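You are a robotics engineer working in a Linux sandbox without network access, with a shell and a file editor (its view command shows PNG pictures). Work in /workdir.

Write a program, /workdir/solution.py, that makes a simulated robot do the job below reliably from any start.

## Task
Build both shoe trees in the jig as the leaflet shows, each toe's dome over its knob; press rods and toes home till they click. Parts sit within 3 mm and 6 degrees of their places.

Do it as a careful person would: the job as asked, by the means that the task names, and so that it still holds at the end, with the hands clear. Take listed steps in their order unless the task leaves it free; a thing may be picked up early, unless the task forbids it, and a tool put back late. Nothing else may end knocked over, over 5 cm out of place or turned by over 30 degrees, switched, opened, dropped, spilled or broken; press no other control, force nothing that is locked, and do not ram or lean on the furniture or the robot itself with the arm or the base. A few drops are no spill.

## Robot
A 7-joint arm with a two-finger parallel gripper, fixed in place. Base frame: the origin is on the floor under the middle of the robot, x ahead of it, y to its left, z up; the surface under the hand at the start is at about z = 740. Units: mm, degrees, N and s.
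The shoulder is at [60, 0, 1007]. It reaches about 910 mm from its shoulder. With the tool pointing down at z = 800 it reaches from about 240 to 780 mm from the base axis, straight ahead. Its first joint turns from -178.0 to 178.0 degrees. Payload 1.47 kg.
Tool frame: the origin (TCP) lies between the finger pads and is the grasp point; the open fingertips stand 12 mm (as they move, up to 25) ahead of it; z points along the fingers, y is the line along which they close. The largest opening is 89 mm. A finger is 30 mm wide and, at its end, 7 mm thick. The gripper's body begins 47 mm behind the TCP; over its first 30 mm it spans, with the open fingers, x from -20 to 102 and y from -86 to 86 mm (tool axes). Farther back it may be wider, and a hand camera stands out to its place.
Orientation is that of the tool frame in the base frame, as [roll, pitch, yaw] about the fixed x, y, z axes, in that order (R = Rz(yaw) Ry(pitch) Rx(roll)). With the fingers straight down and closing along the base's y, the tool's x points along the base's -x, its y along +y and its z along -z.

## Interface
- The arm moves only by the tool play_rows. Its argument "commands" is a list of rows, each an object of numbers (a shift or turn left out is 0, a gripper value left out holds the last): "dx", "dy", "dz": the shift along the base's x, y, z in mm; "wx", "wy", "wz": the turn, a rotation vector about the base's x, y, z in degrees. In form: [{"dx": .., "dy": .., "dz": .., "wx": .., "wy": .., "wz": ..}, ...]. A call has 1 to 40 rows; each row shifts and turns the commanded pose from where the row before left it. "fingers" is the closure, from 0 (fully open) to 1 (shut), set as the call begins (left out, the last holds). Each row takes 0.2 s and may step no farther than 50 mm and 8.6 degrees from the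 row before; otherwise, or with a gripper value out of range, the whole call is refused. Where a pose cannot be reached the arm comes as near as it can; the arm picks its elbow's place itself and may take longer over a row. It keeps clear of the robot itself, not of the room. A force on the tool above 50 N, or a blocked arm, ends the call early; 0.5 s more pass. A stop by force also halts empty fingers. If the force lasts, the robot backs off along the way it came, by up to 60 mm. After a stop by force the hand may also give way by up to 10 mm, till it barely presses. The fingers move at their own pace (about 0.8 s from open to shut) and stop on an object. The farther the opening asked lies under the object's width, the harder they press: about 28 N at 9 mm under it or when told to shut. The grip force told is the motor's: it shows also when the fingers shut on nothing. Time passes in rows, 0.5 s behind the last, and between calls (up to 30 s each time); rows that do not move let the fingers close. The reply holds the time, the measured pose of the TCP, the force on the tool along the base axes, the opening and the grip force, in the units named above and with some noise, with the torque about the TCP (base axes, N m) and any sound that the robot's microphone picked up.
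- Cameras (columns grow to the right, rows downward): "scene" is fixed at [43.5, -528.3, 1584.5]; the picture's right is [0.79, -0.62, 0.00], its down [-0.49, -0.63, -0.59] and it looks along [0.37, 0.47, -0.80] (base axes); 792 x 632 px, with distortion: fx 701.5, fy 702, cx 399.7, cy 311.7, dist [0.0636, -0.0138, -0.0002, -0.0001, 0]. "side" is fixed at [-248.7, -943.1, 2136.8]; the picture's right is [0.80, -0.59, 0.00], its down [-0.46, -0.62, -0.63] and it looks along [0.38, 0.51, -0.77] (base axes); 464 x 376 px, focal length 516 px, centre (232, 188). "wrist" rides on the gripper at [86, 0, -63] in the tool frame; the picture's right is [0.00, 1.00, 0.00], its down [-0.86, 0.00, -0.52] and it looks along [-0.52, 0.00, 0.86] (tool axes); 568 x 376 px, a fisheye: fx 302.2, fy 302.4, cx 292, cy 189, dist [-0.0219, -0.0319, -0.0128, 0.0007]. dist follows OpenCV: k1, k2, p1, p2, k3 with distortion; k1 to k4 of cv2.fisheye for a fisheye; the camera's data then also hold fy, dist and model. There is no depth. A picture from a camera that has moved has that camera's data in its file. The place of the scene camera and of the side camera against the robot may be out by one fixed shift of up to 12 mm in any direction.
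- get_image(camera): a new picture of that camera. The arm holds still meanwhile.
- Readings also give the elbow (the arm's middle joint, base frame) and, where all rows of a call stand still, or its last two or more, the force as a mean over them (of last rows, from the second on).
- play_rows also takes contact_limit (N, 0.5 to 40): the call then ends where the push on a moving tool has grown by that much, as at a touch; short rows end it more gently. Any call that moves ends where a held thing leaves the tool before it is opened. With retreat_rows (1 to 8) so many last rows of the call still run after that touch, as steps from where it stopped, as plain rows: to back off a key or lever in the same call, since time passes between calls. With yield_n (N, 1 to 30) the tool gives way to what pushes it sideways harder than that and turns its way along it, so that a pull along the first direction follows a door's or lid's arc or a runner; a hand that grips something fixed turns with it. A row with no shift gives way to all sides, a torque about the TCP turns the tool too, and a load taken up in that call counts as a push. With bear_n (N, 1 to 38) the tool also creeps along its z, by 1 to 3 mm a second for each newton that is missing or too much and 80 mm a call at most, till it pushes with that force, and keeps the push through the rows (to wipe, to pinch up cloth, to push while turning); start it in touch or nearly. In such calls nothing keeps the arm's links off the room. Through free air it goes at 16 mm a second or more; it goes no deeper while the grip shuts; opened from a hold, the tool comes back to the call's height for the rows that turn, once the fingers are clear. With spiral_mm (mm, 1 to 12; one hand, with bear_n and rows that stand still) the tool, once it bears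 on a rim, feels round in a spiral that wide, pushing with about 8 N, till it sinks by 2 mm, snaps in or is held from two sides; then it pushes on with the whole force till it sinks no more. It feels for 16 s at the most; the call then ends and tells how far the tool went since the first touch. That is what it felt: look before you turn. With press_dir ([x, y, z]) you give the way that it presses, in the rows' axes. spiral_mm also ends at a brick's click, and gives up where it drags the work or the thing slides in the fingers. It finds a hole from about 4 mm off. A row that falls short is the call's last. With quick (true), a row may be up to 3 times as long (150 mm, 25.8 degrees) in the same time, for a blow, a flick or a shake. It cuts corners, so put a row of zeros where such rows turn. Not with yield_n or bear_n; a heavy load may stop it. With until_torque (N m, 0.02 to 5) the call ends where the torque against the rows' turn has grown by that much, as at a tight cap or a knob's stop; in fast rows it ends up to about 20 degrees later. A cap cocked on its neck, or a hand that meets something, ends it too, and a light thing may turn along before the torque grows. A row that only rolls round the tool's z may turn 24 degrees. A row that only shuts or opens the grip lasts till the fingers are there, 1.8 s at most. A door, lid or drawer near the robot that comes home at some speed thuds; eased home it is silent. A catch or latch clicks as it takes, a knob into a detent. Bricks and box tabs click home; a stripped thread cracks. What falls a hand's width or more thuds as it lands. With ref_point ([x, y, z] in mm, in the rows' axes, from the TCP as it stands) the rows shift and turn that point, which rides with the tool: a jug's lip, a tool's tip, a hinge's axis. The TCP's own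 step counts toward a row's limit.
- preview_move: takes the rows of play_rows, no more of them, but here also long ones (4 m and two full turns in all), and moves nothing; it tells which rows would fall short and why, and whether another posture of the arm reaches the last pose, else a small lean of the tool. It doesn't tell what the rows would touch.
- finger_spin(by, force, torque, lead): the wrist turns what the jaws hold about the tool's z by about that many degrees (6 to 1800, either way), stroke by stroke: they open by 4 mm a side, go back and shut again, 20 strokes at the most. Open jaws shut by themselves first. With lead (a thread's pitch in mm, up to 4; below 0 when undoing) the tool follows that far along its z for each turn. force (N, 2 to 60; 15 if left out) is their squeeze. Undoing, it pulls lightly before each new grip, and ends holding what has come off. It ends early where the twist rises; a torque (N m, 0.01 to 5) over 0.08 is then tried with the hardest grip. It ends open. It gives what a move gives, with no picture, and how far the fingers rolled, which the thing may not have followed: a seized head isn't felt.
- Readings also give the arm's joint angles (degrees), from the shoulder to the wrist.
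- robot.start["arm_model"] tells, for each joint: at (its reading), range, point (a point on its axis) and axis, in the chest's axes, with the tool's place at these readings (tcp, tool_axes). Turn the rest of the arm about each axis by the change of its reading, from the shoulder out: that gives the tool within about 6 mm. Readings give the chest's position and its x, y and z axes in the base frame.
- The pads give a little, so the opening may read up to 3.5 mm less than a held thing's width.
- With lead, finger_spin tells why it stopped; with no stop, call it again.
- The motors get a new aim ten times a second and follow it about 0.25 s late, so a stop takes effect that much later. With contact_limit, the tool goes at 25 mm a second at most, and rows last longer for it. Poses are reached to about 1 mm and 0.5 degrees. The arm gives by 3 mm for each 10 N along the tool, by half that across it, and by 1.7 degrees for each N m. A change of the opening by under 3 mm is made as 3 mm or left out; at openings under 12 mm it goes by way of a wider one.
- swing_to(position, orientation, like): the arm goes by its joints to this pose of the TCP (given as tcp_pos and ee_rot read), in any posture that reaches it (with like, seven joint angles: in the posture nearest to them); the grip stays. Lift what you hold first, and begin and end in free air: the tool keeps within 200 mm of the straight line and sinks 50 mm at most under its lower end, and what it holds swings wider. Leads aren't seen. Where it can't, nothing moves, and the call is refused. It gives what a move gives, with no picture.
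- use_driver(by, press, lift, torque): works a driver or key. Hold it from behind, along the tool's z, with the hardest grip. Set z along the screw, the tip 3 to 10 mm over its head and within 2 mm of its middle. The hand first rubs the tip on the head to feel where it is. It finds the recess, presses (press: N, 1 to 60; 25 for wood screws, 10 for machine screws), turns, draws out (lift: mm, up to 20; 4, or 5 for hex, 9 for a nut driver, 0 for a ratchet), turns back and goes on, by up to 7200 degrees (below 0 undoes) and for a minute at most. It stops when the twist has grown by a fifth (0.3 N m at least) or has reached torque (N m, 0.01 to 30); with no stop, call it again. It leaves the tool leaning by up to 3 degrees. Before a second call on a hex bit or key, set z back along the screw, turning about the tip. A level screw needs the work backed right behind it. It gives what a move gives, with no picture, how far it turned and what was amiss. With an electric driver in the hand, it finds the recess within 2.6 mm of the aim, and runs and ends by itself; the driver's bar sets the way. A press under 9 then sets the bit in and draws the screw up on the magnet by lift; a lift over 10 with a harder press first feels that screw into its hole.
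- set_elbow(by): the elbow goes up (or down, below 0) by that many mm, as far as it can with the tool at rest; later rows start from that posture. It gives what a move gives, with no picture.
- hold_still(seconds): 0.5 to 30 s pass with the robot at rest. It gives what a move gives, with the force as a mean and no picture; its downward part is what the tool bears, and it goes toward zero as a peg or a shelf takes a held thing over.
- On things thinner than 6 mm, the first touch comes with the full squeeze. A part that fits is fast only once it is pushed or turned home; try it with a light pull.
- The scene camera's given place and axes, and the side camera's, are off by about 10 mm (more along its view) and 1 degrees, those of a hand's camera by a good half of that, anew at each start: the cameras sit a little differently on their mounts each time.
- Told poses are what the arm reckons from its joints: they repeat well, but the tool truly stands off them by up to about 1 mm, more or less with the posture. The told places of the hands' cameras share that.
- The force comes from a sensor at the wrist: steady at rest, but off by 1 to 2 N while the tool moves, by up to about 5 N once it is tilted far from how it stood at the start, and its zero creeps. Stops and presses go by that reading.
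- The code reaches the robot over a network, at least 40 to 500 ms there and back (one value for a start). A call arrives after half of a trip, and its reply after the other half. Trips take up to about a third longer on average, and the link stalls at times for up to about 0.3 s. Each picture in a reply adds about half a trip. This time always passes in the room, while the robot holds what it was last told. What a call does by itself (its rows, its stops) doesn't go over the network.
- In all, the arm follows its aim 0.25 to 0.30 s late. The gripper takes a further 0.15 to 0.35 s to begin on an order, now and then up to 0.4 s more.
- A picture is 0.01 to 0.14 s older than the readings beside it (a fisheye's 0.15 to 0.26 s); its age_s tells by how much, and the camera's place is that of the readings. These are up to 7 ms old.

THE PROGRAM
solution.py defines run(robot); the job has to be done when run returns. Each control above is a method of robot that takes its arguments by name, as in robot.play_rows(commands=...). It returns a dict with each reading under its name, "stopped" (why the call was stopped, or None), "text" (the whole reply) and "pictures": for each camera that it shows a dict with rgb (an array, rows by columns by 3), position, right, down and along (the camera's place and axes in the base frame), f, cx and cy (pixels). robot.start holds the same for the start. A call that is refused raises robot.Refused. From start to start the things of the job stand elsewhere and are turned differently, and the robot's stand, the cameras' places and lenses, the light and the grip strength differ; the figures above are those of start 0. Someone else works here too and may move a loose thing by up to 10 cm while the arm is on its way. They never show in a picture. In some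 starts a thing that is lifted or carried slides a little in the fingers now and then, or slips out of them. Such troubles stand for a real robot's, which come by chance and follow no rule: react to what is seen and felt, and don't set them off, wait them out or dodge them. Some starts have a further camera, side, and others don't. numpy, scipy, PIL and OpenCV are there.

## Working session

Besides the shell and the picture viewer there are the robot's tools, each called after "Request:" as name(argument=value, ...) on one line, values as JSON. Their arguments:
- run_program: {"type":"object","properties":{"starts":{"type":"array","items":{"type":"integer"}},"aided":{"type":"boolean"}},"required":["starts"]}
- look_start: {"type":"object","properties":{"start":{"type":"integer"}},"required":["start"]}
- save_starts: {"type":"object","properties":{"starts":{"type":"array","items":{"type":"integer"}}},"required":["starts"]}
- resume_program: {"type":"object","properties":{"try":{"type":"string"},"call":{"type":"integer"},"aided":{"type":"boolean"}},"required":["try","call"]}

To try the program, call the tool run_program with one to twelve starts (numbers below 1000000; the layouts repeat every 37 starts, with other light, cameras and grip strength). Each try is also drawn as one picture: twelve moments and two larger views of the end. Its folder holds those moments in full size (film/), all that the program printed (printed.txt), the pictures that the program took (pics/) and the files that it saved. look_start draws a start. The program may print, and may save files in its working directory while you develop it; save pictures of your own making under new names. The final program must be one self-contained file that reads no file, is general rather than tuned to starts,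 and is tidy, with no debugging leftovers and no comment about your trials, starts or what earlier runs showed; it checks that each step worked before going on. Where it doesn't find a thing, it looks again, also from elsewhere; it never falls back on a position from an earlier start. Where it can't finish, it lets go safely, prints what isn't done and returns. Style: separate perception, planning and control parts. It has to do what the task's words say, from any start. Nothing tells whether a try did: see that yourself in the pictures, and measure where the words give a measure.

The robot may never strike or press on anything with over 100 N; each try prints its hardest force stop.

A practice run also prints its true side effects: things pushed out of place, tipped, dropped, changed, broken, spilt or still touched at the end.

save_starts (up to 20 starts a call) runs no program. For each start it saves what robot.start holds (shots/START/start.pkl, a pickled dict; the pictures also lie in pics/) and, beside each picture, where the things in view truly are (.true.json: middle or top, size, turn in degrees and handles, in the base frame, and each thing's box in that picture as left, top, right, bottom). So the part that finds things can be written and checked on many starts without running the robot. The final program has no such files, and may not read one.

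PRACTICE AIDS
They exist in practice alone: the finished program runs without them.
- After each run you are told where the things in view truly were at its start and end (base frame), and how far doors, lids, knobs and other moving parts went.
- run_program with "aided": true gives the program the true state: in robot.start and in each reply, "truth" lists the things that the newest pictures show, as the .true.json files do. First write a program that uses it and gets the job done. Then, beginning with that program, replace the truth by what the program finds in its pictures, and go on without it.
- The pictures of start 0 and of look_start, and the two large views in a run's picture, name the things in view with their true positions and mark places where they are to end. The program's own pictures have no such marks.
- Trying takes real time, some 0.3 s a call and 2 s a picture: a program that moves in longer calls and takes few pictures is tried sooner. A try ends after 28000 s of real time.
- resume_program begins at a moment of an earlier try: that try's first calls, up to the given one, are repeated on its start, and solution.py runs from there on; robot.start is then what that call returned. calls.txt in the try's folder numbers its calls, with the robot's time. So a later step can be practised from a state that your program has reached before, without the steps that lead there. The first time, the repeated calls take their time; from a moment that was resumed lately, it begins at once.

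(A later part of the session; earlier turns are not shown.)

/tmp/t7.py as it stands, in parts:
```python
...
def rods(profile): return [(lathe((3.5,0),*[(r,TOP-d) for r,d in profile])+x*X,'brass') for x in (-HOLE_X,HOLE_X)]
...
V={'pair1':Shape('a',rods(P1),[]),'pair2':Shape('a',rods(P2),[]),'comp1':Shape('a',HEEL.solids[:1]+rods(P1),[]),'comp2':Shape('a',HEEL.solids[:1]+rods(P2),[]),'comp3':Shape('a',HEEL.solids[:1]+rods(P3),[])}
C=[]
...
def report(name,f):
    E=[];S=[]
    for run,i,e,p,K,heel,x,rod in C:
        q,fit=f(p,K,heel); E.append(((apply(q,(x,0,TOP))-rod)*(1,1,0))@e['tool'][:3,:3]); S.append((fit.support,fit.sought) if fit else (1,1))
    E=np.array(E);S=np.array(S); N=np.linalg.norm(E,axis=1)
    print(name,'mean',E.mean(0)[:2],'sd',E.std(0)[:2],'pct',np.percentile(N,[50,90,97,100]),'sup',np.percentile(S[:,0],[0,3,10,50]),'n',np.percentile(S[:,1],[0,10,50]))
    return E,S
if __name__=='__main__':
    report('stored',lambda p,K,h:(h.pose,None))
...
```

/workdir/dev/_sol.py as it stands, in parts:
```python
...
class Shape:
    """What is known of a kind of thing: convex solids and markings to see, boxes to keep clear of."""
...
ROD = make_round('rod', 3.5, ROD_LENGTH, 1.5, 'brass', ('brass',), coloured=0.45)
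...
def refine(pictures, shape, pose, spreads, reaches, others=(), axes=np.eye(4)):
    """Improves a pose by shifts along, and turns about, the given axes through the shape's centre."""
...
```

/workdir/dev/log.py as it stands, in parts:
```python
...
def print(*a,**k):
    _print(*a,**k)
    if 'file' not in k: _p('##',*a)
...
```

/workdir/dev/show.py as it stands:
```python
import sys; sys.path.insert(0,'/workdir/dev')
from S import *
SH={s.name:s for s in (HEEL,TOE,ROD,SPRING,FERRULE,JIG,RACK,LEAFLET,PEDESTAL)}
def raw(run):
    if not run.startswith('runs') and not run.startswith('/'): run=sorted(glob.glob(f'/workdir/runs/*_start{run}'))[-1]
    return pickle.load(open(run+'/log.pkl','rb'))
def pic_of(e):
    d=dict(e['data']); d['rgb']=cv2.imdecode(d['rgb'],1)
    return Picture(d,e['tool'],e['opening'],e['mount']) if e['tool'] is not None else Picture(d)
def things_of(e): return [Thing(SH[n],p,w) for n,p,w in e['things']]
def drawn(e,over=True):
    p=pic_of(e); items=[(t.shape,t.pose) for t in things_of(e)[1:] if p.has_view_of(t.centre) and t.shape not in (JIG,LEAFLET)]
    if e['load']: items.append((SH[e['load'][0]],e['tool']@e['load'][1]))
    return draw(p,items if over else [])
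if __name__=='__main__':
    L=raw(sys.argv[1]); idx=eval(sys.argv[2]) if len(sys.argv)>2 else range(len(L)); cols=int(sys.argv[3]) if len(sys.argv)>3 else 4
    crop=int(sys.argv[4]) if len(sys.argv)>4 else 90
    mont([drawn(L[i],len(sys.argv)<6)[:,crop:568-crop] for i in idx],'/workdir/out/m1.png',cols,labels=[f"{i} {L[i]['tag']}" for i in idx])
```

```bash
cd /workdir && cat > /tmp/t8.py <<'EOF'
exec(open('/tmp/t7.py').read().split("if __name__")[0])
V['pair4']=Shape('a',rods(((3.5,4),(3,2.2),(1.8,1),(0.5,0.5))),[])
V['pair5']=Shape('a',rods(((3.5,2.5),(2,1))),[])
V['pair6']=Shape('a',rods(((3.5,3),(1.5,1))),[])
for n,sp,re in (('pair2',(1,1,.2,.1,.1,2),(10,6,3,2)),('pair4',(2,2,.2,.1,.1,2),(10,6,3,2)),('pair4',(1,1,.2,.1,.1,2),(10,6,3,2)),('pair4',(.6,.6,.2,.1,.1,2),(10,6,3,2)),('pair5',(1,1,.2,.1,.1,2),(10,6,3,2)),('pair6',(1,1,.2,.1,.1,2),(10,6,3,2)),('pair4',(1,1,.2,.1,.1,2),(14,8,4,2)),('comp2',(1,1,.2,.1,.1,2),(6,3,2)),('comp2',(1,1,.2,.1,.1,2),(10,6,3,2))):
    E,S=report(f'{n} {sp[0]} {re[0]}',lambda p,K,h:refine([p],V[n],h.pose,sp,re,[k for k in K if k is not h and k.shape is not ROD]))
    w=np.argsort(-np.linalg.norm(E,axis=1))[:3]; print('    ',[(C[k][0],C[k][1],E[k][:2].round(1).tolist()) for k in w])
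EOF
python3 /tmp/t8.py
```

```text
pair2 1 10 mean [0.31 0.12] sd [0.58 0.45] pct [0.65 1.27 1.58 2.35] sup [0.71 0.78 0.86 0.94] n [19. 34. 80.]
     [('037_start225', 54, [2.0, 1.2]), ('037_start229', 48, [1.5, 1.2]), ('042_start224', 79, [1.9, 0.2])]
pair4 2 10 mean [0.21 0.12] sd [0.66 0.45] pct [0.66 1.29 1.6  2.48] sup [0.72 0.79 0.86 0.95] n [12. 34. 79.]
     [('037_start225', 54, [2.1, 1.3]), ('042_start260', 49, [2.2, -0.6]), ('037_start229', 48, [1.5, 1.2])]
pair4 1 10 mean [0.19 0.12] sd [0.6  0.45] pct [0.61 1.2  1.56 2.28] sup [0.71 0.79 0.86 0.95] n [19. 34. 79.]
     [('037_start225', 54, [1.9, 1.3]), ('037_start229', 48, [1.5, 1.2]), ('037_start225', 74, [-1.8, 0.5])]
pair4 0.6 10 mean [0.14 0.12] sd [0.59 0.45] pct [0.6  1.15 1.56 2.19] sup [0.7  0.79 0.86 0.94] n [19. 34. 79.]
     [('037_start225', 54, [1.8, 1.3]), ('037_start229', 48, [1.4, 1.2]), ('042_start224', 79, [1.8, 0.2])]
pair5 1 10 mean [0.37 0.12] sd [0.58 0.45] pct [0.69 1.29 1.57 2.25] sup [0.72 0.79 0.85 0.94] n [17. 34. 79.]
     [('037_start225', 54, [1.9, 1.3]), ('042_start224', 79, [2.1, 0.2]), ('037_start229', 48, [1.5, 1.2])]
pair6 1 10 mean [0.25 0.12] sd [0.59 0.45] pct [0.63 1.22 1.57 2.28] sup [0.74 0.8  0.85 0.94] n [19. 34. 79.]
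     [('037_start225', 54, [1.9, 1.3]), ('042_start224', 79, [2.0, 0.2]), ('037_start229', 48, [1.4, 1.2])]
pair4 1 14 mean [0.2  0.12] sd [0.59 0.45] pct [0.6  1.19 1.56 2.3 ] sup [0.68 0.79 0.86 0.95] n [19. 34. 79.]
     [('037_start225', 54, [1.9, 1.3]), ('037_start229', 48, [1.5, 1.2]), ('037_start222', 48, [-0.5, 1.7])]
comp2 1 6 mean [0.12 0.15] sd [0.54 0.47] pct [0.56 1.16 1.49 2.25] sup [0.74 0.77 0.83 0.91] n [ 46.  67. 102.]
     [('047_start262', 103, [2.0, 1.0]), ('037_start222', 48, [-1.0, 1.9]), ('034_start98', 92, [1.6, 0.9])]
comp2 1 10 mean [0.12 0.15] sd [0.55 0.48] pct [0.57 1.16 1.5  2.39] sup [0.71 0.77 0.84 0.91] n [ 45.  67. 102.]
     [('047_start262', 103, [2.1, 1.2]), ('037_start224', 82, [1.3, 1.9]), ('037_start222', 48, [-1.0, 1.9])]
```

```bash
cd /workdir; ls; wc -l src/*.py; cat src/f_job.py
```

```text
dev
out
pics
runs
shots
solution.py
src
start0
    91 src/a_base.py
   206 src/b_things.py
   518 src/c_see.py
   620 src/d_plan.py
   134 src/e_control.py
   591 src/f_job.py
  2160 total


# ======================================================================================
# The job
# ======================================================================================

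@dataclass
class Part:
    """How a kind of part is built in."""
    shape: Shape
    count: int
    height: float              # of its place, over the jig's origin for a heel and else over the heel's
    lift: float                # so far up it is clear of where it stood
    entry: float               # so far over its place it meets what it goes into
    slack: tuple               # how far it may shift along, and turn about, the tool's axes in the fingers
    top: tuple = None          # where it is pressed home, if it clicks


PARTS = {part.shape: part for part in (        # in the leaflet's order
    Part(HEEL, 2, PLATE_HEIGHT + HEEL_HEIGHT, 30, 34.5, (4, 1.5, 5, 2, 6, 3)),
    Part(ROD, 4, 29.0, 35, 25.5, (0.3, 1, 0.3, 0.5, 0.3, 0.01), (0, 0, ROD_LENGTH / 2)),
    Part(SPRING, 4, SPRING_LENGTH / 2, 50, 83.5, (0.3, 1, 0.3, 0.5, 0.3, 0.01)),
    Part(FERRULE, 4, SPRING_LENGTH + FERRULE_LENGTH / 2, 25, 38.5, (0.3, 1, 0.3, 0.5, 0.3, 0.01)),
    Part(TOE, 2, SPRING_LENGTH + FERRULE_LENGTH, 30, 26.5, (4, 1.5, 5, 2, 6, 3), (0, -9, 126)))}
HOVER = 12.0                   # a part is looked at from this far over its entry
REACH = 950.0                  # nothing farther from the shoulder can be one of the job's things
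PATIENCE = 1500.0              # seconds for one part
SAG = 25.0                     # a part that has slipped may hang this much farther out of the fingers

# Where to try in turn for a part's place: offsets along the pads, where a part can slide, and across them.
SEARCH = [(0, 0), (0, 0), (2, 0), (-2, 0), (4, 0), (-4, 0), (0, 2), (0, -2), (6, 0), (-6, 0), (8, 0), (-8, 0),
          (2.5, 2), (-2.5, -2), (2.5, -2), (-2.5, 2)]


@dataclass
class Load:
    """What the hand holds."""
    shape: Shape
    grip: Grip
    pose: np.ndarray           # in the tool frame


class Scout:
    """Takes the hand through free air, looks with its camera, and keeps track of what stands where."""

    def __init__(self, robot):
        self.hand = Hand(robot)
        self.arm = ArmModel(robot.start)
        self.router = Router(self.arm)
        self.things = [Thing(PEDESTAL, shift(*self.arm.shoulder), 'fixed')]
        self.table = self.jig = self.load = None
        self.failed, self.doubted, self.dragged = [], [], []

    def known(self, shape, *wheres):
        return [thing for thing in self.things if thing.shape is shape and (not wheres or thing.where in wheres)]

    def others(self, without=None):
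        return [thing for thing in self.things if thing is not without]

    def missing(self, shape):
        count = PARTS[shape].count if shape in PARTS else 1
        return count - len(self.known(shape)) - (self.load is not None and self.load.shape is shape)

    def planner(self, without=None):
        return Planner(self.arm, Obstacles(self.others(without)), self.table, self.failed)

    def straighten_arm(self):
        """Brings the elbow back on top, from where it has wandered; tells why it stopped, if it did."""
        joints = self.hand.joints
        if abs(joints[2]) > 10 or joints[0] > self.arm.high[0]:
            upright = self.arm.solve_near(self.hand.pose[None], [joints + joints[2] * np.eye(7)[0]])[0]
            if not np.isnan(upright[0]):
                self.hand.swing(self.hand.pose, upright)
        return self.hand.reply['stopped']

    def travel(self, pose):
        """Goes to a pose through free air."""
        hand, load, balls, carried = self.hand, self.load, hand_balls(self.hand.opening), None
        if load:
            sags = (0,) if hand.gripped_at else (0, SAG)
            balls = np.vstack([balls] + [balls_of(load.shape, shift(z=sag) @ load.pose) for sag in sags])
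            carried = apply(load.pose, load.shape.centre)
        else:
            self.straighten_arm()
        goal, obstacles = self.arm.solve(pose[None])[0], Obstacles(self.things)
        way = None if np.isnan(goal[0]) else self.router.route(hand.joints, goal, obstacles, balls, carried)
        if way is None:
            raise Trouble('there is no clear way')
        stride, (*legs, last) = 30.0 if load else 40.0, self.router.legs(way, hand.joints[2], obstacles, balls)
        stopped = (any(hand.follow(leg, stride) or self.straighten_arm() for leg in legs)
                   or hand.follow([*last[:-1], pose], stride))
        if not stopped and 2 < distance(hand.pose[:3, 3], pose[:3, 3]) < 15:
            hand.trust_reading()
            stopped = hand.feel(pose, 5)
        hand.trust_reading()
        if stopped or distance(hand.pose[:3, 3], pose[:3, 3]) > 4:
            slipped = load and not hand.gripped_at
            raise Trouble('it slipped in the fingers' if slipped else 'the arm was held up on its way')

    def views(self, poses, count=None):
        """Pictures from so many of the poses as can be reached with room to spare."""
        pictures = []
        for pose in poses:
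            if len(pictures) != count and Obstacles(self.things).room(pose[None], hand_balls(WIDE_OPEN))[0] > 15:
                with contextlib.suppress(Trouble):
                    self.travel(pose)
                    if self.hand.opening < WIDE_OPEN - 10:
                        self.hand.set_opening(WIDE_OPEN)
                    pictures.append(self.hand.picture())
        return pictures

    def views_of(self, point, range_, count):
        """Pictures of a point from several sides."""
        away = heading(point - self.arm.shoulder)
        angles = itertools.product((0, 60, -60, 120, -120), (15, 35, 50))
        poses = {}
        for yaw, lean in angles:
            pose = looking_at(point, away + yaw, lean, range_)
            if yaw not in poses and not np.isnan(self.arm.solve(pose[None])[0, 0]):
                poses[yaw] = pose
        return self.views(poses.values(), count)

    def sweep(self, yaw, ahead):
        """Pictures of the whole table, along a line so far ahead of the jig."""
        away = heading(-self.jig.pose[:, 1])
        return self.views([looking_at(apply(self.jig.pose, (x, -ahead, 0)), away + yaw, 30, 440)
                           for x in range(-400, 401, 200)])

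    def start_posture(self, pose):
        """Goes from the posture that the arm came in to one with the elbow on top."""
        joints = self.hand.joints
        upright = np.array([[joints[0], 3, joints[2], 85, 0, 90, joints[6]],
                            [joints[0] + joints[2], 3, 0, 85, 0, 90, joints[6] / 2]])
        if not self.hand.swing(pose, self.arm.solve(pose[None])[0]):
            for posture, tool in zip(upright, self.arm.forward(upright)[0]):
                self.hand.swing(tool, posture)

    def sight_jig(self):
        """Roughly finds the jig, with the fixed cameras or else by looking all round; ends over it."""
        def best_of(pictures):
            found = [find for find in map(find_jig, pictures) if find and find[1].support > 0.4]
            return max(found, key=lambda find: find[1].edges)[0] if found else None

        hand, shoulder = self.hand, self.arm.shoulder
        hand.line(moved(hand.pose, (1130 - hand.pose[2, 3]) * Z), 40)
        fixed = [camera for camera in hand.robot.start['pictures'] if camera != 'wrist']
        jig = best_of([Picture(hand.robot.start['pictures'][camera]) for camera in fixed])
        away = heading(hand.pose[:3, 3] - shoulder if jig is None else -jig[:, 1])
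        spots = [(*apply(shift(*shoulder) @ turn(Z, away + yaw), (500, 0, 0))[:2], TABLE_Z)
                 for yaw in (0, 45, -45, 90, -90)]
        self.start_posture(looking_at(spots[0] if jig is None else jig[:3, 3], away, 30, 440))
        for spot in spots:
            if jig is None:
                jig = best_of(self.views_of(np.array(spot), 440, 1) + [hand.picture(camera) for camera in fixed])
        if jig is None:
            raise Stuck('the jig was not found')
        self.jig = Thing(JIG, jig, 'fixed')

    def calibrate(self, pictures):
        self.hand.mount_error, self.jig.pose, fit = calibrate(pictures, self.jig.pose, self.hand.mount_error)
        if fit.support < 0.5:
            raise Stuck('the jig was not made out')
        for picture in pictures:
            picture.correct(self.hand.mount_error)

    def survey(self):
        """Finds everything on the table, and how the hand's camera sits."""
        self.sight_jig()
        self.things.append(self.jig)
        wide = self.sweep(0, 0)
        self.calibrate(wide)
        self.table = find_table(wide)
        if self.table is None:
            raise Stuck('the table was not made out')
        self.take_stock(wide)
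        self.find_missing()
        away = heading(-self.jig.pose[:, 1])
        close = self.views([looking_at(apply(self.jig.pose, 25 * Z), away + yaw, lean, 240)
                            for yaw, lean in ((-125, 0), (-65, 10), (0, 30), (0, 0), (65, 10), (125, 0))])
        self.calibrate(wide + close)
        for leaflet in self.known(LEAFLET):
            leaflet.pose = refine_leaflet(wide + close, leaflet.pose)
        for thing in self.things:
            if thing.where == 'loose' and self.confirm(thing, wide + close, support=0.75) is False:
                self.forget(thing)
        self.take_stock(wide + close)
        self.find_missing()

    def confirm(self, thing, pictures, spreads=None, reaches=(8, 4, 2), edges=12, support=0.55):
        """Improves a thing's pose by the pictures; tells whether it is there, or None if too few of its edges show."""
        views = [picture for picture in pictures if picture.has_view_of(thing.centre)]
        if not views:
            return None
        shape, others = thing.shape, self.others(thing)
        pose, fit = refine(views, shape, thing.pose, spreads or shape.freedom(thing.pose), reaches, others)
        if not spreads and fit.support < 0.85:
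            settled = shape.settled(thing.pose, thing.level)
            anew = refine(views, shape, settled, shape.freedom(thing.pose), (14, *reaches), others)
            pose, fit = anew if anew[1].support > fit.support else (pose, fit)
        if fit.sought < edges:
            return None
        if fit.support < support:
            return False
        for other in self.things:
            if thing.shape is RACK and other.where == 'racked':
                other.pose = pose @ inverse(thing.pose) @ other.pose
        thing.pose = pose
        return True

    def forget(self, thing):
        self.things = [other for other in self.others(thing) if thing.shape is not RACK or other.where != 'racked']

    def doubt(self, thing):
        """Forgets a thing that a close look does not show; the next search passes over what looks like it there."""
        self.forget(thing)
        self.doubted.append(thing)
        raise Trouble('it is not where it was')

    def take_in(self, found):
        for thing in found:
            doubted = any(other.shape is thing.shape and distance(other.centre, thing.centre) < 6
                          for other in self.doubted)
            new = not any(overlap(thing, other) for other in self.known(thing.shape))
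            if self.missing(thing.shape) and new and not doubted and distance(thing.centre, self.arm.shoulder) < REACH:
                self.things.append(thing)

    def take_stock(self, pictures):
        """Adds the missing things that the pictures show; gives the loose parts among them."""
        before = list(self.things)
        leaflet = find_leaflet(pictures, self.jig.pose) if self.missing(LEAFLET) else None
        if leaflet is not None:
            self.things.append(Thing(LEAFLET, leaflet, 'fixed'))
        new_rack = find_rack(pictures, self.things[1:], self.table) if self.missing(RACK) else None
        if new_rack:
            self.things.append(new_rack)
        racks = self.known(RACK)
        for rack, shape in itertools.product(racks, filter(self.missing, (ROD, SPRING))):
            likely = sorted(racked(shape, rack.pose), key=lambda thing: -presence(pictures, thing))
            self.take_in(thing for thing in likely if new_rack or self.is_seen(thing, pictures))
        for shapes in ([HEEL, TOE], [FERRULE]) + ([ROD], [SPRING]) * len(racks):
            if any(map(self.missing, shapes)):
                supports = [*racks, self.jig] if shapes[0].round and self.known(HEEL, 'built in') else []
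                self.take_in(find_things(pictures, shapes, self.things[1:], self.table, supports))
        return [thing for thing in self.things
                if thing not in before and thing.where == 'loose' and thing.shape in PARTS]

    def is_seen(self, thing, pictures, support=0.62):
        """Whether the pictures show both the colour and the edges of a thing where it may be."""
        spreads = (1, 1, 2, 0.5, 0.5, 0.01 if thing.shape.round else 2)
        return (presence(pictures, thing) > 0.15
                and bool(self.confirm(thing, pictures, spreads, (5, 3, 2), support=support)))

    def look_closer(self, thing, lenient):
        """Checks a new find from close by, and replaces it by what shows there."""
        close = self.views_of(thing.centre, 170 + thing.shape.radius, 3)
        if len(close) < 2:
            return
        self.forget(thing)
        for other in self.take_stock(close):
            if distance(other.centre, thing.centre) > 60:
                self.forget(other)
        if all(distance(other.centre, thing.centre) > 60 for other in self.known(thing.shape, 'loose', 'racked')):
            kept = self.missing(thing.shape) and (lenient or self.is_seen(thing, close, 0.75))
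            (self.things if kept else self.doubted).append(thing)

    def search(self, pictures, lenient):
        """Forgets the loose things that the pictures show to be gone, and takes in the missing ones that they show."""
        for thing in self.things:
            if thing.where == 'loose' and self.confirm(thing, pictures) is False:
                self.forget(thing)
        for _ in range(3):
            for thing in self.take_stock(pictures):
                self.look_closer(thing, lenient)

    def find_missing(self, near=None):
        """Looks again, first near a point and then all over the table, till nothing is missing."""
        looks = [functools.partial(self.sweep, yaw, ahead) for yaw, ahead in ((0, 60), (45, -60), (-45, 0))]
        if near is not None:
            looks.insert(0, functools.partial(self.views_of, np.r_[near[:2], TABLE_Z], 300, 2))
        for look in looks:
            if any(map(self.missing, (LEAFLET, RACK, *PARTS))):
                if look is looks[-1]:
                    self.doubted.clear()
                self.search(look(), look is looks[-1])


class Handler(Scout):
    """Takes things up and puts them down."""

    def load_pose(self):
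        return self.hand.pose @ self.load.pose

    def inspect(self):
        """Sees how the load sits in the fingers; gives the picture, with the load blanked out."""
        hand, load = self.hand, self.load
        picture = hand.picture()
        near, far = (refine([picture], load.shape, self.load_pose(), PARTS[load.shape].slack, reaches, axes=hand.pose)
                     for reaches in ((4, 2), (14, 8, 4, 2)))
        pose, fit = far if far[1].support > max(0.7, near[1].support + 0.05) else near
        if fit.support > 0.6:
            load.pose = inverse(hand.pose) @ pose
        elif load.grip.fits and not load.shape.round:
            hand.gripped_at = None
        if not hand.gripped_at:
            raise Trouble('it slipped in the fingers')
        picture.clear[picture.covered(Thing(load.shape, self.load_pose()).solids, 4)] = 0
        return picture

    def approach(self, thing, transfer):
        """Goes near a thing and looks at it; gives the tool's pose for the grip, or None if the plan is out of date."""
        before = thing.pose
        self.hand.set_opening(transfer.grip.opening)
        self.travel(transfer.tool @ shift(z=-BACK_OFF))
        pictures = [self.hand.picture()]
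        for rack in self.known(RACK) * (thing.where == 'racked'):
            if self.confirm(rack, pictures) is False:
                self.forget(rack)
                raise Trouble('the rack is not where it was')
        if not self.confirm(thing, pictures, (1.5, 1.5, 0.3, 0.3, 0.3, 0.01) if thing.where == 'racked' else None):
            self.doubt(thing)
        tool = thing.pose @ inverse(before) @ transfer.tool
        change = step_between(transfer.tool, tool)
        return tool if np.linalg.norm(change[:3]) < 5 and np.linalg.norm(change[3:]) < 9 else None

    def take(self, thing, tool, grip):
        """Closes in on a thing, grips it and lifts it clear; failing that, leaves it where it was."""
        hand = self.hand
        hand.line(tool @ shift(z=10 - BACK_OFF))
        hand.trust_reading()
        if hand.feel(tool @ shift(z=-5), 5, 6) or hand.feel(tool, 1.5):
            hand.line(moved(hand.aim, 0.5 * Z))
        self.forget(thing)
        gripping, in_hand = hand.aim, inverse(hand.pose) @ thing.pose
        seen = Thing(thing.shape, thing.pose)
        there = (self.confirm(seen, [hand.picture()], (2, 2, 0.3, 0.3, 0.3, 2), (6, 3, 2)) is not False
                 and distance(seen.centre, thing.centre) < 3 and distance(hand.pose[:3, 3], tool[:3, 3]) < 3.5)
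        if there and hand.grip(grip.width):
            hand.line(moved(gripping, PARTS[thing.shape].lift * Z), 10)
            if hand.gripped_at:
                self.load = Load(thing.shape, grip, in_hand)
                self.inspect()
                return
            if not hand.is_empty():
                hand.feel(gripping, 1.5)
        hand.set_opening(grip.opening)
        hand.line(hand.aim @ shift(z=-BACK_OFF))
        if thing.where == 'racked':
            self.things.append(thing)
        raise Trouble('it did not stay between the fingers' if there else 'it was not between the fingers')

    def release(self, where):
        """Lets the load go where it is and backs away."""
        thing = Thing(self.load.shape, self.load_pose(), where)
        self.hand.set_opening(self.load.grip.opening)
        self.load = None
        self.things.append(thing)
        self.hand.line(self.hand.aim @ shift(z=-BACK_OFF))
        return thing

    def put_down(self, tool):
        """Sets the load on the table, where it would be with the tool at this pose."""
        hand, place = self.hand, tool @ self.load.pose
        leeway = 0 if hand.gripped_at else SAG
        self.travel(moved(tool, (30 + leeway) * Z))
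        if hand.gripped_at:
            self.inspect()
        tool = place @ inverse(self.load.pose)
        if not hand.feel(moved(tool, 6 * Z), 5, 5):
            hand.feel(moved(tool, -8 * Z), 1)
        if hand.gripped_at and hand.pose[2, 3] > tool[2, 3] + 10:
            self.failed.append(tool)
            raise Trouble('something is in the way on the table')
        sure = hand.gripped_at
        thing = self.release('loose')
        thing.pose = thing.shape.settled(thing.pose)
        if not sure:
            self.forget(thing)
            self.find_missing(thing.centre)

    def put_away(self):
        """Lets go of the load on a free part of the table."""
        tool = self.planner().parking(self.load.shape, self.load.pose, self.load.grip, self.hand.pose[:3, 3])
        if tool is None:
            raise Trouble('there is no place to put it down')
        self.put_down(tool)

    def drag(self, thing):
        """Pulls a thing that cannot be gripped into the open, with the fingertips."""
        if not self.confirm(thing, self.views_of(thing.centre, 220, 2)):
            self.doubt(thing)
        vain = [pull for spot, pull in self.dragged if distance(spot, thing.centre) < 5]
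        hand, plan = self.hand, self.planner(thing).dragging(thing, vain)
        if plan is None:
            self.forget(thing)
            raise Trouble('the hand cannot get at it')
        self.failed.append(plan.tool)
        self.dragged.append((thing.centre, plan.pull))
        hand.set_opening(plan.opening)
        self.travel(moved(plan.tool, 30 * Z))
        if plan.raking:
            hand.feel(moved(plan.tool, -3 * Z), 1.5)
            hand.line(moved(hand.aim, 2 * Z))
            if plan.sidestep.any() and hand.feel(moved(hand.aim, plan.sidestep), 1):
                hand.line(moved(hand.pose, -1.2 * unit(plan.sidestep)))
            hand.feel(moved(hand.aim, plan.pull), 4, 8)
            hand.line(moved(hand.aim, -4 * unit(plan.pull)), 4)
        elif hand.feel(moved(plan.tool, -12 * Z), 1.2) and hand.pose[2, 3] < plan.tool[2, 3] + 4:
            hand.line(moved(hand.aim, -3.5 * Z), 1)
            hand.feel(moved(hand.aim, plan.pull), 4, 15)
        hand.line(moved(hand.aim, 30 * Z), 10)
        hand.trust_reading()
        self.forget(thing)
        self.find_missing(thing.centre + plan.pull / 2)

    def fetch(self, shape, goal):
        """Ends with a part of this shape in the hand, gripped so that it can go to the goal."""
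        lift, rise = PARTS[shape].lift, PARTS[shape].entry + HOVER
        for _ in range(8):
            if not self.known(shape, 'loose', 'racked'):
                self.find_missing()
            things = self.known(shape, 'loose', 'racked')
            if not things:
                raise Stuck(f'no more {shape.name}s are to be found')
            plans = [(plan, thing) for thing in things
                     if (plan := self.planner(thing).transfer(thing, lift, goal, rise))]
            if not plans:
                self.drag(min(things, key=lambda thing: distance(thing.centre, self.arm.shoulder)))
                continue
            transfer, thing = min(plans, key=lambda plan: plan[0].cost)
            self.failed.append(transfer.tool)        # till it has worked
            tool = self.approach(thing, transfer)
            if tool is not None:
                self.take(thing, tool, transfer.grip)
            self.failed.pop()
            if tool is None:
                continue
            if transfer.final:
                return
            tool = self.planner().stopover(shape, self.load.pose, transfer.grip, thing.centre, goal, rise)
            if tool is None:
                raise Trouble('there is no place to put it down for a new grip')
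            self.put_down(tool)
        raise Trouble('no fit grip was reached')


class Builder(Handler):
    """Builds parts in, one at a time."""

    def places_for(self, shape):
        """Where parts of a shape go: each as what it goes into, and its pose in that thing's frame."""
        height, heels = PARTS[shape].height, self.known(HEEL, 'built in')
        if shape is HEEL:
            return [(self.jig, shift(x, 0, height)) for x in (-SOCKET_X, SOCKET_X)]
        if shape is TOE:        # a heel has play in its socket, so its toe is squared half way to the jig
            return [(heel, shift(z=height) @ turn(Z, rotation_between(heel.pose, self.jig.pose)[2] / 2))
                    for heel in heels]
        return [(heel, shift(x, 0, height)) for heel in heels for x in (-HOLE_X, HOLE_X)]

    def insert(self, base, place):
        """Lowers the load into its place, given in the frame of what it goes into, till it touches bottom."""
        hand, load = self.hand, self.load
        entry = PARTS[load.shape].entry
        costs, tools = self.planner().leaving(load.shape, load.pose, load.grip, [base.pose @ place], entry + HOVER)
        if np.isinf(costs[0]) or not load.grip.fits:
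            self.put_away()
            raise Trouble('it cannot be built in as it is gripped')
        goal, known = tools[0] @ load.pose, base.pose
        place, closing = inverse(known) @ goal, unit(tools[0, :3, 1] * (1, 1, 0))

        def tool_at(height, along=0, across=0):
            return moved(goal @ inverse(load.pose), height * Z + along * np.cross(closing, Z) + across * closing)

        self.travel(tool_at(entry + HOVER))
        for aside in SEARCH:
            picture = self.inspect()
            if load.shape is not TOE:
                self.confirm(base, [picture], (2, 2, 0.2, 0.1, 0.1, 2), (5, 3, 2), edges=55)
            goal = base.pose @ place
            if load.shape is not ROD:        # only a bare heel shows well enough for the fit to be built on
                base.pose = known
            hand.line(tool_at(entry + HOVER - 3, *aside), 5)
            hand.trust_reading()
            if not hand.feel(tool_at(entry - 9, *aside), 1.2) and not hand.feel(tool_at(7, *aside), 4):
                hand.feel(tool_at(-6, *aside), 1.2)
            if (self.load_pose() - goal)[2, 3] < entry - 7 or hand.is_empty():
                return
            hand.line(tool_at(entry + HOVER), 5)
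        hand.gripped_at = None
        raise Trouble('it did not go in')

    def stands(self, thing):
        """Whether a thing is seen at its pose; failing that from here, it is looked at from other sides."""
        return (self.is_seen(thing, [self.hand.picture()])
                or any(self.is_seen(thing, [picture]) for picture in self.views_of(thing.centre, 190, 3)))

    def press_home(self, thing):
        """Presses on a part's top with the shut fingertips."""
        hand = self.hand
        tool = self.planner(thing).pressing(apply(thing.pose, PARTS[thing.shape].top), hand.pose)
        if tool is None:
            raise Trouble('its top is out of reach')
        hand.set_opening(0)
        self.travel(moved(tool, 25 * Z))
        if hand.feel(moved(tool, 8 * Z), 4) or hand.feel(moved(tool, -4 * Z), 1.2):
            hand.press(40, hand.pose[2, 3] - tool[2, 3] + 2)
        hand.line(moved(tool, 50 * Z), 10)

    def build_in(self, shape, base, place):
        """Gets a part into its place, whatever goes wrong on the way."""
        hand, part = self.hand, PARTS[shape]
        thing, clicks, troubled, deadline = None, hand.clicks, False, hand.time + PATIENCE
        for _ in range(16):
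            if hand.time > deadline:
                break
            try:
                if troubled:
                    thing = self.recover(shape, base.pose @ place) or thing
                if thing is None:
                    if not self.load:
                        self.fetch(shape, base.pose @ place)
                    clicks = hand.clicks
                    self.insert(base, place)
                    if part.top and hand.gripped_at:
                        hand.press(16, (self.load_pose() - base.pose @ place)[2, 3] + 5)
                    thing = self.release('built in')
                    thing.pose = base.pose @ place
                if not self.stands(thing):
                    self.forget(thing)
                    thing = None
                    raise Trouble('it is not seen in its place')
                if part.top and hand.clicks == clicks:
                    self.press_home(thing)
                    if hand.clicks == clicks:
                        raise Trouble('it did not click')
                return
            except Trouble as trouble:
                print(f'Trouble with a {shape.name}: {trouble}.')
                troubled = True
        raise Stuck(f'a {shape.name} could not be built in')

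    def recover(self, shape, goal):
        """Comes clear after a mishap, puts down what has slipped in the fingers, and finds what has gone astray.

        Gives the part, if it has dropped into its own place.
        """
        hand = self.hand
        near = hand.pose[:3, 3]
        if self.load and hand.is_empty():
            self.load = None
        hand.feel(moved(hand.aim, 30 * Z), 5, 10)
        if self.load and not hand.gripped_at:
            self.put_away()
        if self.missing(shape) and not self.load and distance(near[:2], goal[:2, 3]) < 130:
            thing = Thing(shape, goal, 'built in')
            self.things.append(thing)
            if self.stands(thing):
                return thing
            self.forget(thing)
        if not self.load:
            self.find_missing(near)
        return None

    def withdraw(self):
        """Lets go of what is held, and takes the hand well clear of the work."""
        if self.load and self.hand.is_empty():
            self.load = None
        for _ in range(3):
            with contextlib.suppress(Trouble):
                if self.load:
                    self.put_away()
                self.travel(looking_at(apply(self.jig.pose, 100 * Z), heading(-self.jig.pose[:, 1]), 40, 380))
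                return self.hand.set_opening(WIDE_OPEN)


def run(robot):
    builder, undone = Builder(robot), list(PARTS)
    try:
        builder.survey()
        for shape in PARTS:
            for base, place in builder.places_for(shape):
                builder.build_in(shape, base, place)
            undone.remove(shape)
        if not all(map(builder.stands, builder.known(TOE, 'built in'))):
            undone.append(TOE)
            raise Stuck('a toe is no longer seen in its place')
    except (Stuck, robot.Refused) as trouble:
        print(f'Stopped, as {trouble}. Not done: the {", ".join(shape.name + "s" for shape in undone)}.')
    else:
        print('Both shoe trees are built.')
    if builder.jig:
        builder.withdraw()
```

```bash
cd /workdir; cat src/b_things.py; cat /tmp/t8.py 2>/dev/null
```

```text
# ======================================================================================
# The things: their shapes, in their own frames
# ======================================================================================

TABLE_Z = 740.0
HOLE_X = 14.0                  # the two holes of a heel or toe lie this far to either side
SOCKET_X = 75.0                # likewise the two sockets of the jig
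ROD_LENGTH, SPRING_LENGTH, FERRULE_LENGTH = 109.0, 45.0, 12.0
HEEL_HEIGHT = 70.0
RACK_HEIGHT, PEG_HEIGHT = 28.0, 10.0
RACK_PLACES = (-60.0, -20.0, 20.0, 60.0)
RACK_ROW = 24.0
PLATE_HEIGHT, RIM_HEIGHT = 15.0, 49.2
LEAFLET_WIDTH, LEAFLET_HEIGHT, LEAFLET_LEAN = 424.0, 305.0, 30.5
LEAFLET_FOOT = 3.5             # its lower edge is this high over the table
LEAFLET_MARGIN = 16.0          # up to here from its foot there are no pictures on it


def d_section(half_width, flat, dome, z, widest=0.29, count=40):
    """A D-shaped outline at height z, flat towards -y and domed towards +y."""
    t = np.arange(count) * 2 * np.pi / count
    power = np.where(np.sin(t) >= 0, 0.84, 0.41)
    x = np.sign(np.cos(t)) * np.abs(np.cos(t)) ** power
    y = widest + ((np.sin(t) >= 0) - widest) * np.abs(np.sin(t)) ** power
    return np.c_[half_width * x, flat + (dome - flat) * y, np.full(count, z)]


def circle(radius, z, count=20):
    t = np.arange(count) * 2 * np.pi / count
    return np.c_[radius * np.cos(t), radius * np.sin(t), np.full(count, z)]


def rectangle(half_x, half_y, z):
    return np.array([[half_x, half_y, z], [-half_x, half_y, z], [-half_x, -half_y, z], [half_x, -half_y, z]])


def lathe(*profile):
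    return np.vstack([circle(radius, z) for radius, z in profile])


@dataclass
class Marking:
    """A closed outline on a face, seen only from the side that the face's normal points to."""
    corners: np.ndarray
    normal: np.ndarray
    cue: str


@dataclass(eq=False)
class Shape:
    """What is known of a kind of thing: convex solids and markings to see, boxes to keep clear of."""
    name: str
    solids: list
    boxes: list
    markings: list = field(default_factory=list)
    colours: tuple = ()
    rests: dict = field(default_factory=dict)        # the ways it rests on a table
    steady: dict = field(default_factory=dict)       # those that it may be put down in, and at what cost
    round: bool = False
    rocking: float = 0.1       # by so many degrees it may be tilted from a way to rest
    toppled: float = 1.0       # the odds that it is not upright, where it is too far off to tell
    coloured: float = 1.0      # the share of it that shows its own colour, and not a mirrored one, when upright

    def __post_init__(self):
        self.points = np.vstack([points for points, _ in self.solids])
        self.centre = (self.solids[0][0].min(0) + self.solids[0][0].max(0)) / 2
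        self.radius = np.linalg.norm(self.points - self.centre, axis=1).max()
        self.area = 0.8 * np.prod(np.sort(np.ptp(self.points, axis=0))[1:])

    def freedom(self, pose):
        """How far a thing that rests about so may be shifted along, and turned about, the base's axes."""
        upright = abs(pose[2, 2]) > 0.95
        tilt = 0.1 if upright else self.rocking
        return 30, 30, 0.3 if upright or self.round else 0.8, tilt, tilt, 0.01 if upright and self.round else 30

    def turn_range(self, rest):
        """Through how many degrees about the vertical it takes up different places when it rests so."""
        return 360 if not self.round else 180 if rest == 'lying' else 1

    def resting(self, rest, x, y, yaw, level=TABLE_Z):
        """The pose in which the thing rests on a level with its centre over (x, y)."""
        pose = turn(Z, yaw) @ self.rests[rest] @ shift(*-self.centre)
        return moved(pose, (x, y, level - apply(pose, self.points)[:, 2].min()))

    def settled(self, pose, level=TABLE_Z):
        """The pose that the thing comes to rest in when it is let go on a level about so."""
        ups = [rest[2, :3] for rest in self.rests.values()]
        if self.round:
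            ups = [unit(pose[2, :3] * (Z if abs(pose[2, 2]) > 0.7 else X + Y))]
        up = pose[:3, :3] @ max(ups, key=lambda up: pose[2, :3] @ up)
        pose = turned_about(pose, apply(pose, self.centre), unit(np.cross(up, Z)) * angle_between(up, Z))
        return moved(pose, (level - apply(pose, self.points)[:, 2].min()) * Z)


def holes(z, normal):
    return [Marking(circle(3.75, z, 16) + side * HOLE_X * X, normal, 'dark') for side in (-1, 1)]


def make_heel():
    """Origin between the holes on top, +y towards the knob."""
    levels = ((-70, 17.8, -15.5, 15.8), (-66, 21.0, -18.3, 18.7), (-60, 23.6, -19.8, 21.8), (-50, 25.8, -20.7, 24.4),
              (-40, 26.9, -21.0, 25.9), (0, 27.0, -21.0, 26.0))
    body = np.vstack([d_section(half, flat, dome, z) for z, half, flat, dome in levels])
    knob = apply(shift(z=-14) @ turn(X, -90), lathe((2.8, 30.5), (6.5, 35.0), (6.5, 37.5), (4.5, 39.5)))
    rests = {'upright': np.eye(4), 'upside down': turn(X, 180), 'on its flat': turn(X, 90)}
    for roll, pitch in ((0, 20), (25, 18), (45, 9), (60, 0), (82, 0)):        # the knob props it up
        rests.update({f'rolled by {side}': turn(X, pitch - 90) @ turn(Z, side) for side in (-roll, roll)})
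    steady = {'upright': 0, 'upside down': 0, 'on its flat': 0, 'rolled by -82': 2, 'rolled by 82': 2}
    boxes = [((-27, -21, -70), (27, 26, 0)), ((-7, 26, -21), (7, 40, -7))]
    return Shape('heel', [(body, 'wood'), (knob, 'brass')], boxes, holes(0, Z), ('wood', 'brass'), rests, steady,
                 rocking=4.0)


def make_toe():
    """Origin between the holes in its foot, +y towards the dome, +z towards the tip."""
    levels = ((0, 38.9, -20.8, 25.9), (30, 38.9, -20.9, 25.6), (45, 38.9, -20.8, 23.3), (60, 37.9, -20.7, 20.0),
              (75, 35.9, -20.4, 16.2), (90, 32.4, -19.8, 12.2), (100, 29.3, -19.2, 9.2), (110, 24.6, -18.4, 5.8),
              (117, 19.9, -17.3, 2.7), (122, 14.8, -16.1, -0.3), (125, 9.6, -14.1, -3.4), (126, 6.8, -13.0, -5.4))
    body = np.vstack([d_section(half, flat, dome, z) for z, half, flat, dome in levels])

    def slot(x, y_low, y_high, normal):
        corners = [[x - 1.75, y_low, 45], [x + 1.75, y_low, 45], [x + 1.75, y_high, 85], [x - 1.75, y_high, 85]]
        return Marking(np.array(corners), unit(normal), 'dark')

    slots = [slot(x, -20.6, -19.5, -Y) for x in (-20, 20)]
    slots += [slot(x, 19.6, 9.2, (x / 45, 1, 0.26)) for x in (-20, 20)]
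    rests = {'upright': np.eye(4), 'on its dome': turn(X, -103.5), 'on its sole': turn(X, 90)}
    return Shape('toe', [(body, 'wood')], [((-39, -21, 0), (39, 26, 70)), ((-36, -21, 70), (36, 17, 126))],
                 holes(0, -Z) + slots, ('wood',), rests, dict.fromkeys(rests, 0), rocking=2.0)


def make_round(name, radius, length, bevel, cue, colours, **looks):
    """A turned part: origin in the middle, z along its axis."""
    half = length / 2
    body = lathe((radius - bevel, -half), (radius, bevel - half), (radius, half - bevel), (radius - bevel, half))
    steady = {'upright': 0, 'lying': 1} if half < 4 * radius else {'lying': 0}
    return Shape(name, [(body, cue)], [((-radius, -radius, -half), (radius, radius, half))], [], colours,
                 {'upright': np.eye(4), 'lying': turn(X, 90)}, steady, round=True, **looks)


def make_jig():
    """Origin on the table under its middle, +y towards the sockets' round sides."""
    plate = np.vstack([rectangle(129.6, 54.6, z) for z in (0, PLATE_HEIGHT)])
    sockets = [np.vstack([d_section(37, -31, 36.1, z, 0.36) for z in (PLATE_HEIGHT, RIM_HEIGHT)]) + x * X
               for x in (-SOCKET_X, SOCKET_X)]
    return Shape('jig', [(plate, 'green')] + [(socket, 'beige') for socket in sockets],
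                 [(solid.min(0), solid.max(0)) for solid in (plate, *sockets)])


def make_rack():
    """Origin on the table under its middle, the springs' row towards +y."""
    block = np.vstack([rectangle(85, 45, z) for z in (0, RACK_HEIGHT)])
    pegs = [((x - 3, RACK_ROW - 3, RACK_HEIGHT), (x + 3, RACK_ROW + 3, RACK_HEIGHT + PEG_HEIGHT)) for x in RACK_PLACES]
    return Shape('rack', [(block, 'beige')], [((-85, -45, 0), (85, 45, RACK_HEIGHT)), *pegs], [], ('beige',),
                 {'upright': np.eye(4)})


def make_leaflet():
    """Origin in the middle of its lower edge, z up along its face, +y out of its face."""
    half = LEAFLET_WIDTH / 2
    board = np.vstack([rectangle(half, 0.5, z) for z in (0, LEAFLET_HEIGHT)])
    return Shape('leaflet', [(board, 'paper')], [((-half - 5, -200, 0), (half + 5, 1, LEAFLET_HEIGHT + 10))])


HEEL, TOE, JIG, RACK, LEAFLET = make_heel(), make_toe(), make_jig(), make_rack(), make_leaflet()
ROD = make_round('rod', 3.5, ROD_LENGTH, 1.5, 'brass', ('brass',), coloured=0.45)
SPRING = make_round('spring', 6.8, SPRING_LENGTH, 0.5, 'any', ('steel', 'dark'))
FERRULE = make_round('ferrule', 8.0, FERRULE_LENGTH, 0.6, 'dark', ('dark', 'steel'), toppled=0.8)
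PEDESTAL = Shape('pedestal', [(rectangle(1, 1, 0), 'any')], [((-150, -90, -600), (85, 90, 60))])


@dataclass(eq=False)
class Thing:
    shape: Shape
    pose: np.ndarray
    where: str = 'loose'       # or 'racked', 'built in', 'fixed'
    level: float = TABLE_Z     # what a loose thing rests on: the table, the jig's plate or the rack

    @property
    def centre(self):
        return apply(self.pose, self.shape.centre)

    @property
    def solids(self):
        return [apply(self.pose, points) for points, _ in self.shape.solids]

    @property
    def screens(self):
        """The solids in whose outlines no other thing is sought; parts that roll end up at the leaflet's foot."""
        if self.shape is LEAFLET:
            return [apply(self.pose, np.maximum(LEAFLET.points, (-np.inf, -np.inf, LEAFLET_MARGIN)))]
        return self.solids

    def top_over(self, point):
        """The point of the thing's upper side that lies over a point."""
        faces = ConvexHull(self.solids[0]).equations
        faces = faces[faces[:, 2] > 0.01]
        return np.r_[point[:2], (-(faces[:, :2] @ point[:2] + faces[:, 3]) / faces[:, 2]).min()]

    @property
    def boxes(self):
        """Each box as the pose of its middle and its half sizes."""
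        return [(self.pose @ shift(*np.add(low, high) / 2), np.subtract(high, low) / 2)
                for low, high in self.shape.boxes]
exec(open('/tmp/t7.py').read().split("if __name__")[0])
V['pair4']=Shape('a',rods(((3.5,4),(3,2.2),(1.8,1),(0.5,0.5))),[])
V['pair5']=Shape('a',rods(((3.5,2.5),(2,1))),[])
V['pair6']=Shape('a',rods(((3.5,3),(1.5,1))),[])
for n,sp,re in (('pair2',(1,1,.2,.1,.1,2),(10,6,3,2)),('pair4',(2,2,.2,.1,.1,2),(10,6,3,2)),('pair4',(1,1,.2,.1,.1,2),(10,6,3,2)),('pair4',(.6,.6,.2,.1,.1,2),(10,6,3,2)),('pair5',(1,1,.2,.1,.1,2),(10,6,3,2)),('pair6',(1,1,.2,.1,.1,2),(10,6,3,2)),('pair4',(1,1,.2,.1,.1,2),(14,8,4,2)),('comp2',(1,1,.2,.1,.1,2),(6,3,2)),('comp2',(1,1,.2,.1,.1,2),(10,6,3,2))):
    E,S=report(f'{n} {sp[0]} {re[0]}',lambda p,K,h:refine([p],V[n],h.pose,sp,re,[k for k in K if k is not h and k.shape is not ROD]))
    w=np.argsort(-np.linalg.norm(E,axis=1))[:3]; print('    ',[(C[k][0],C[k][1],E[k][:2].round(1).tolist()) for k in w])
```

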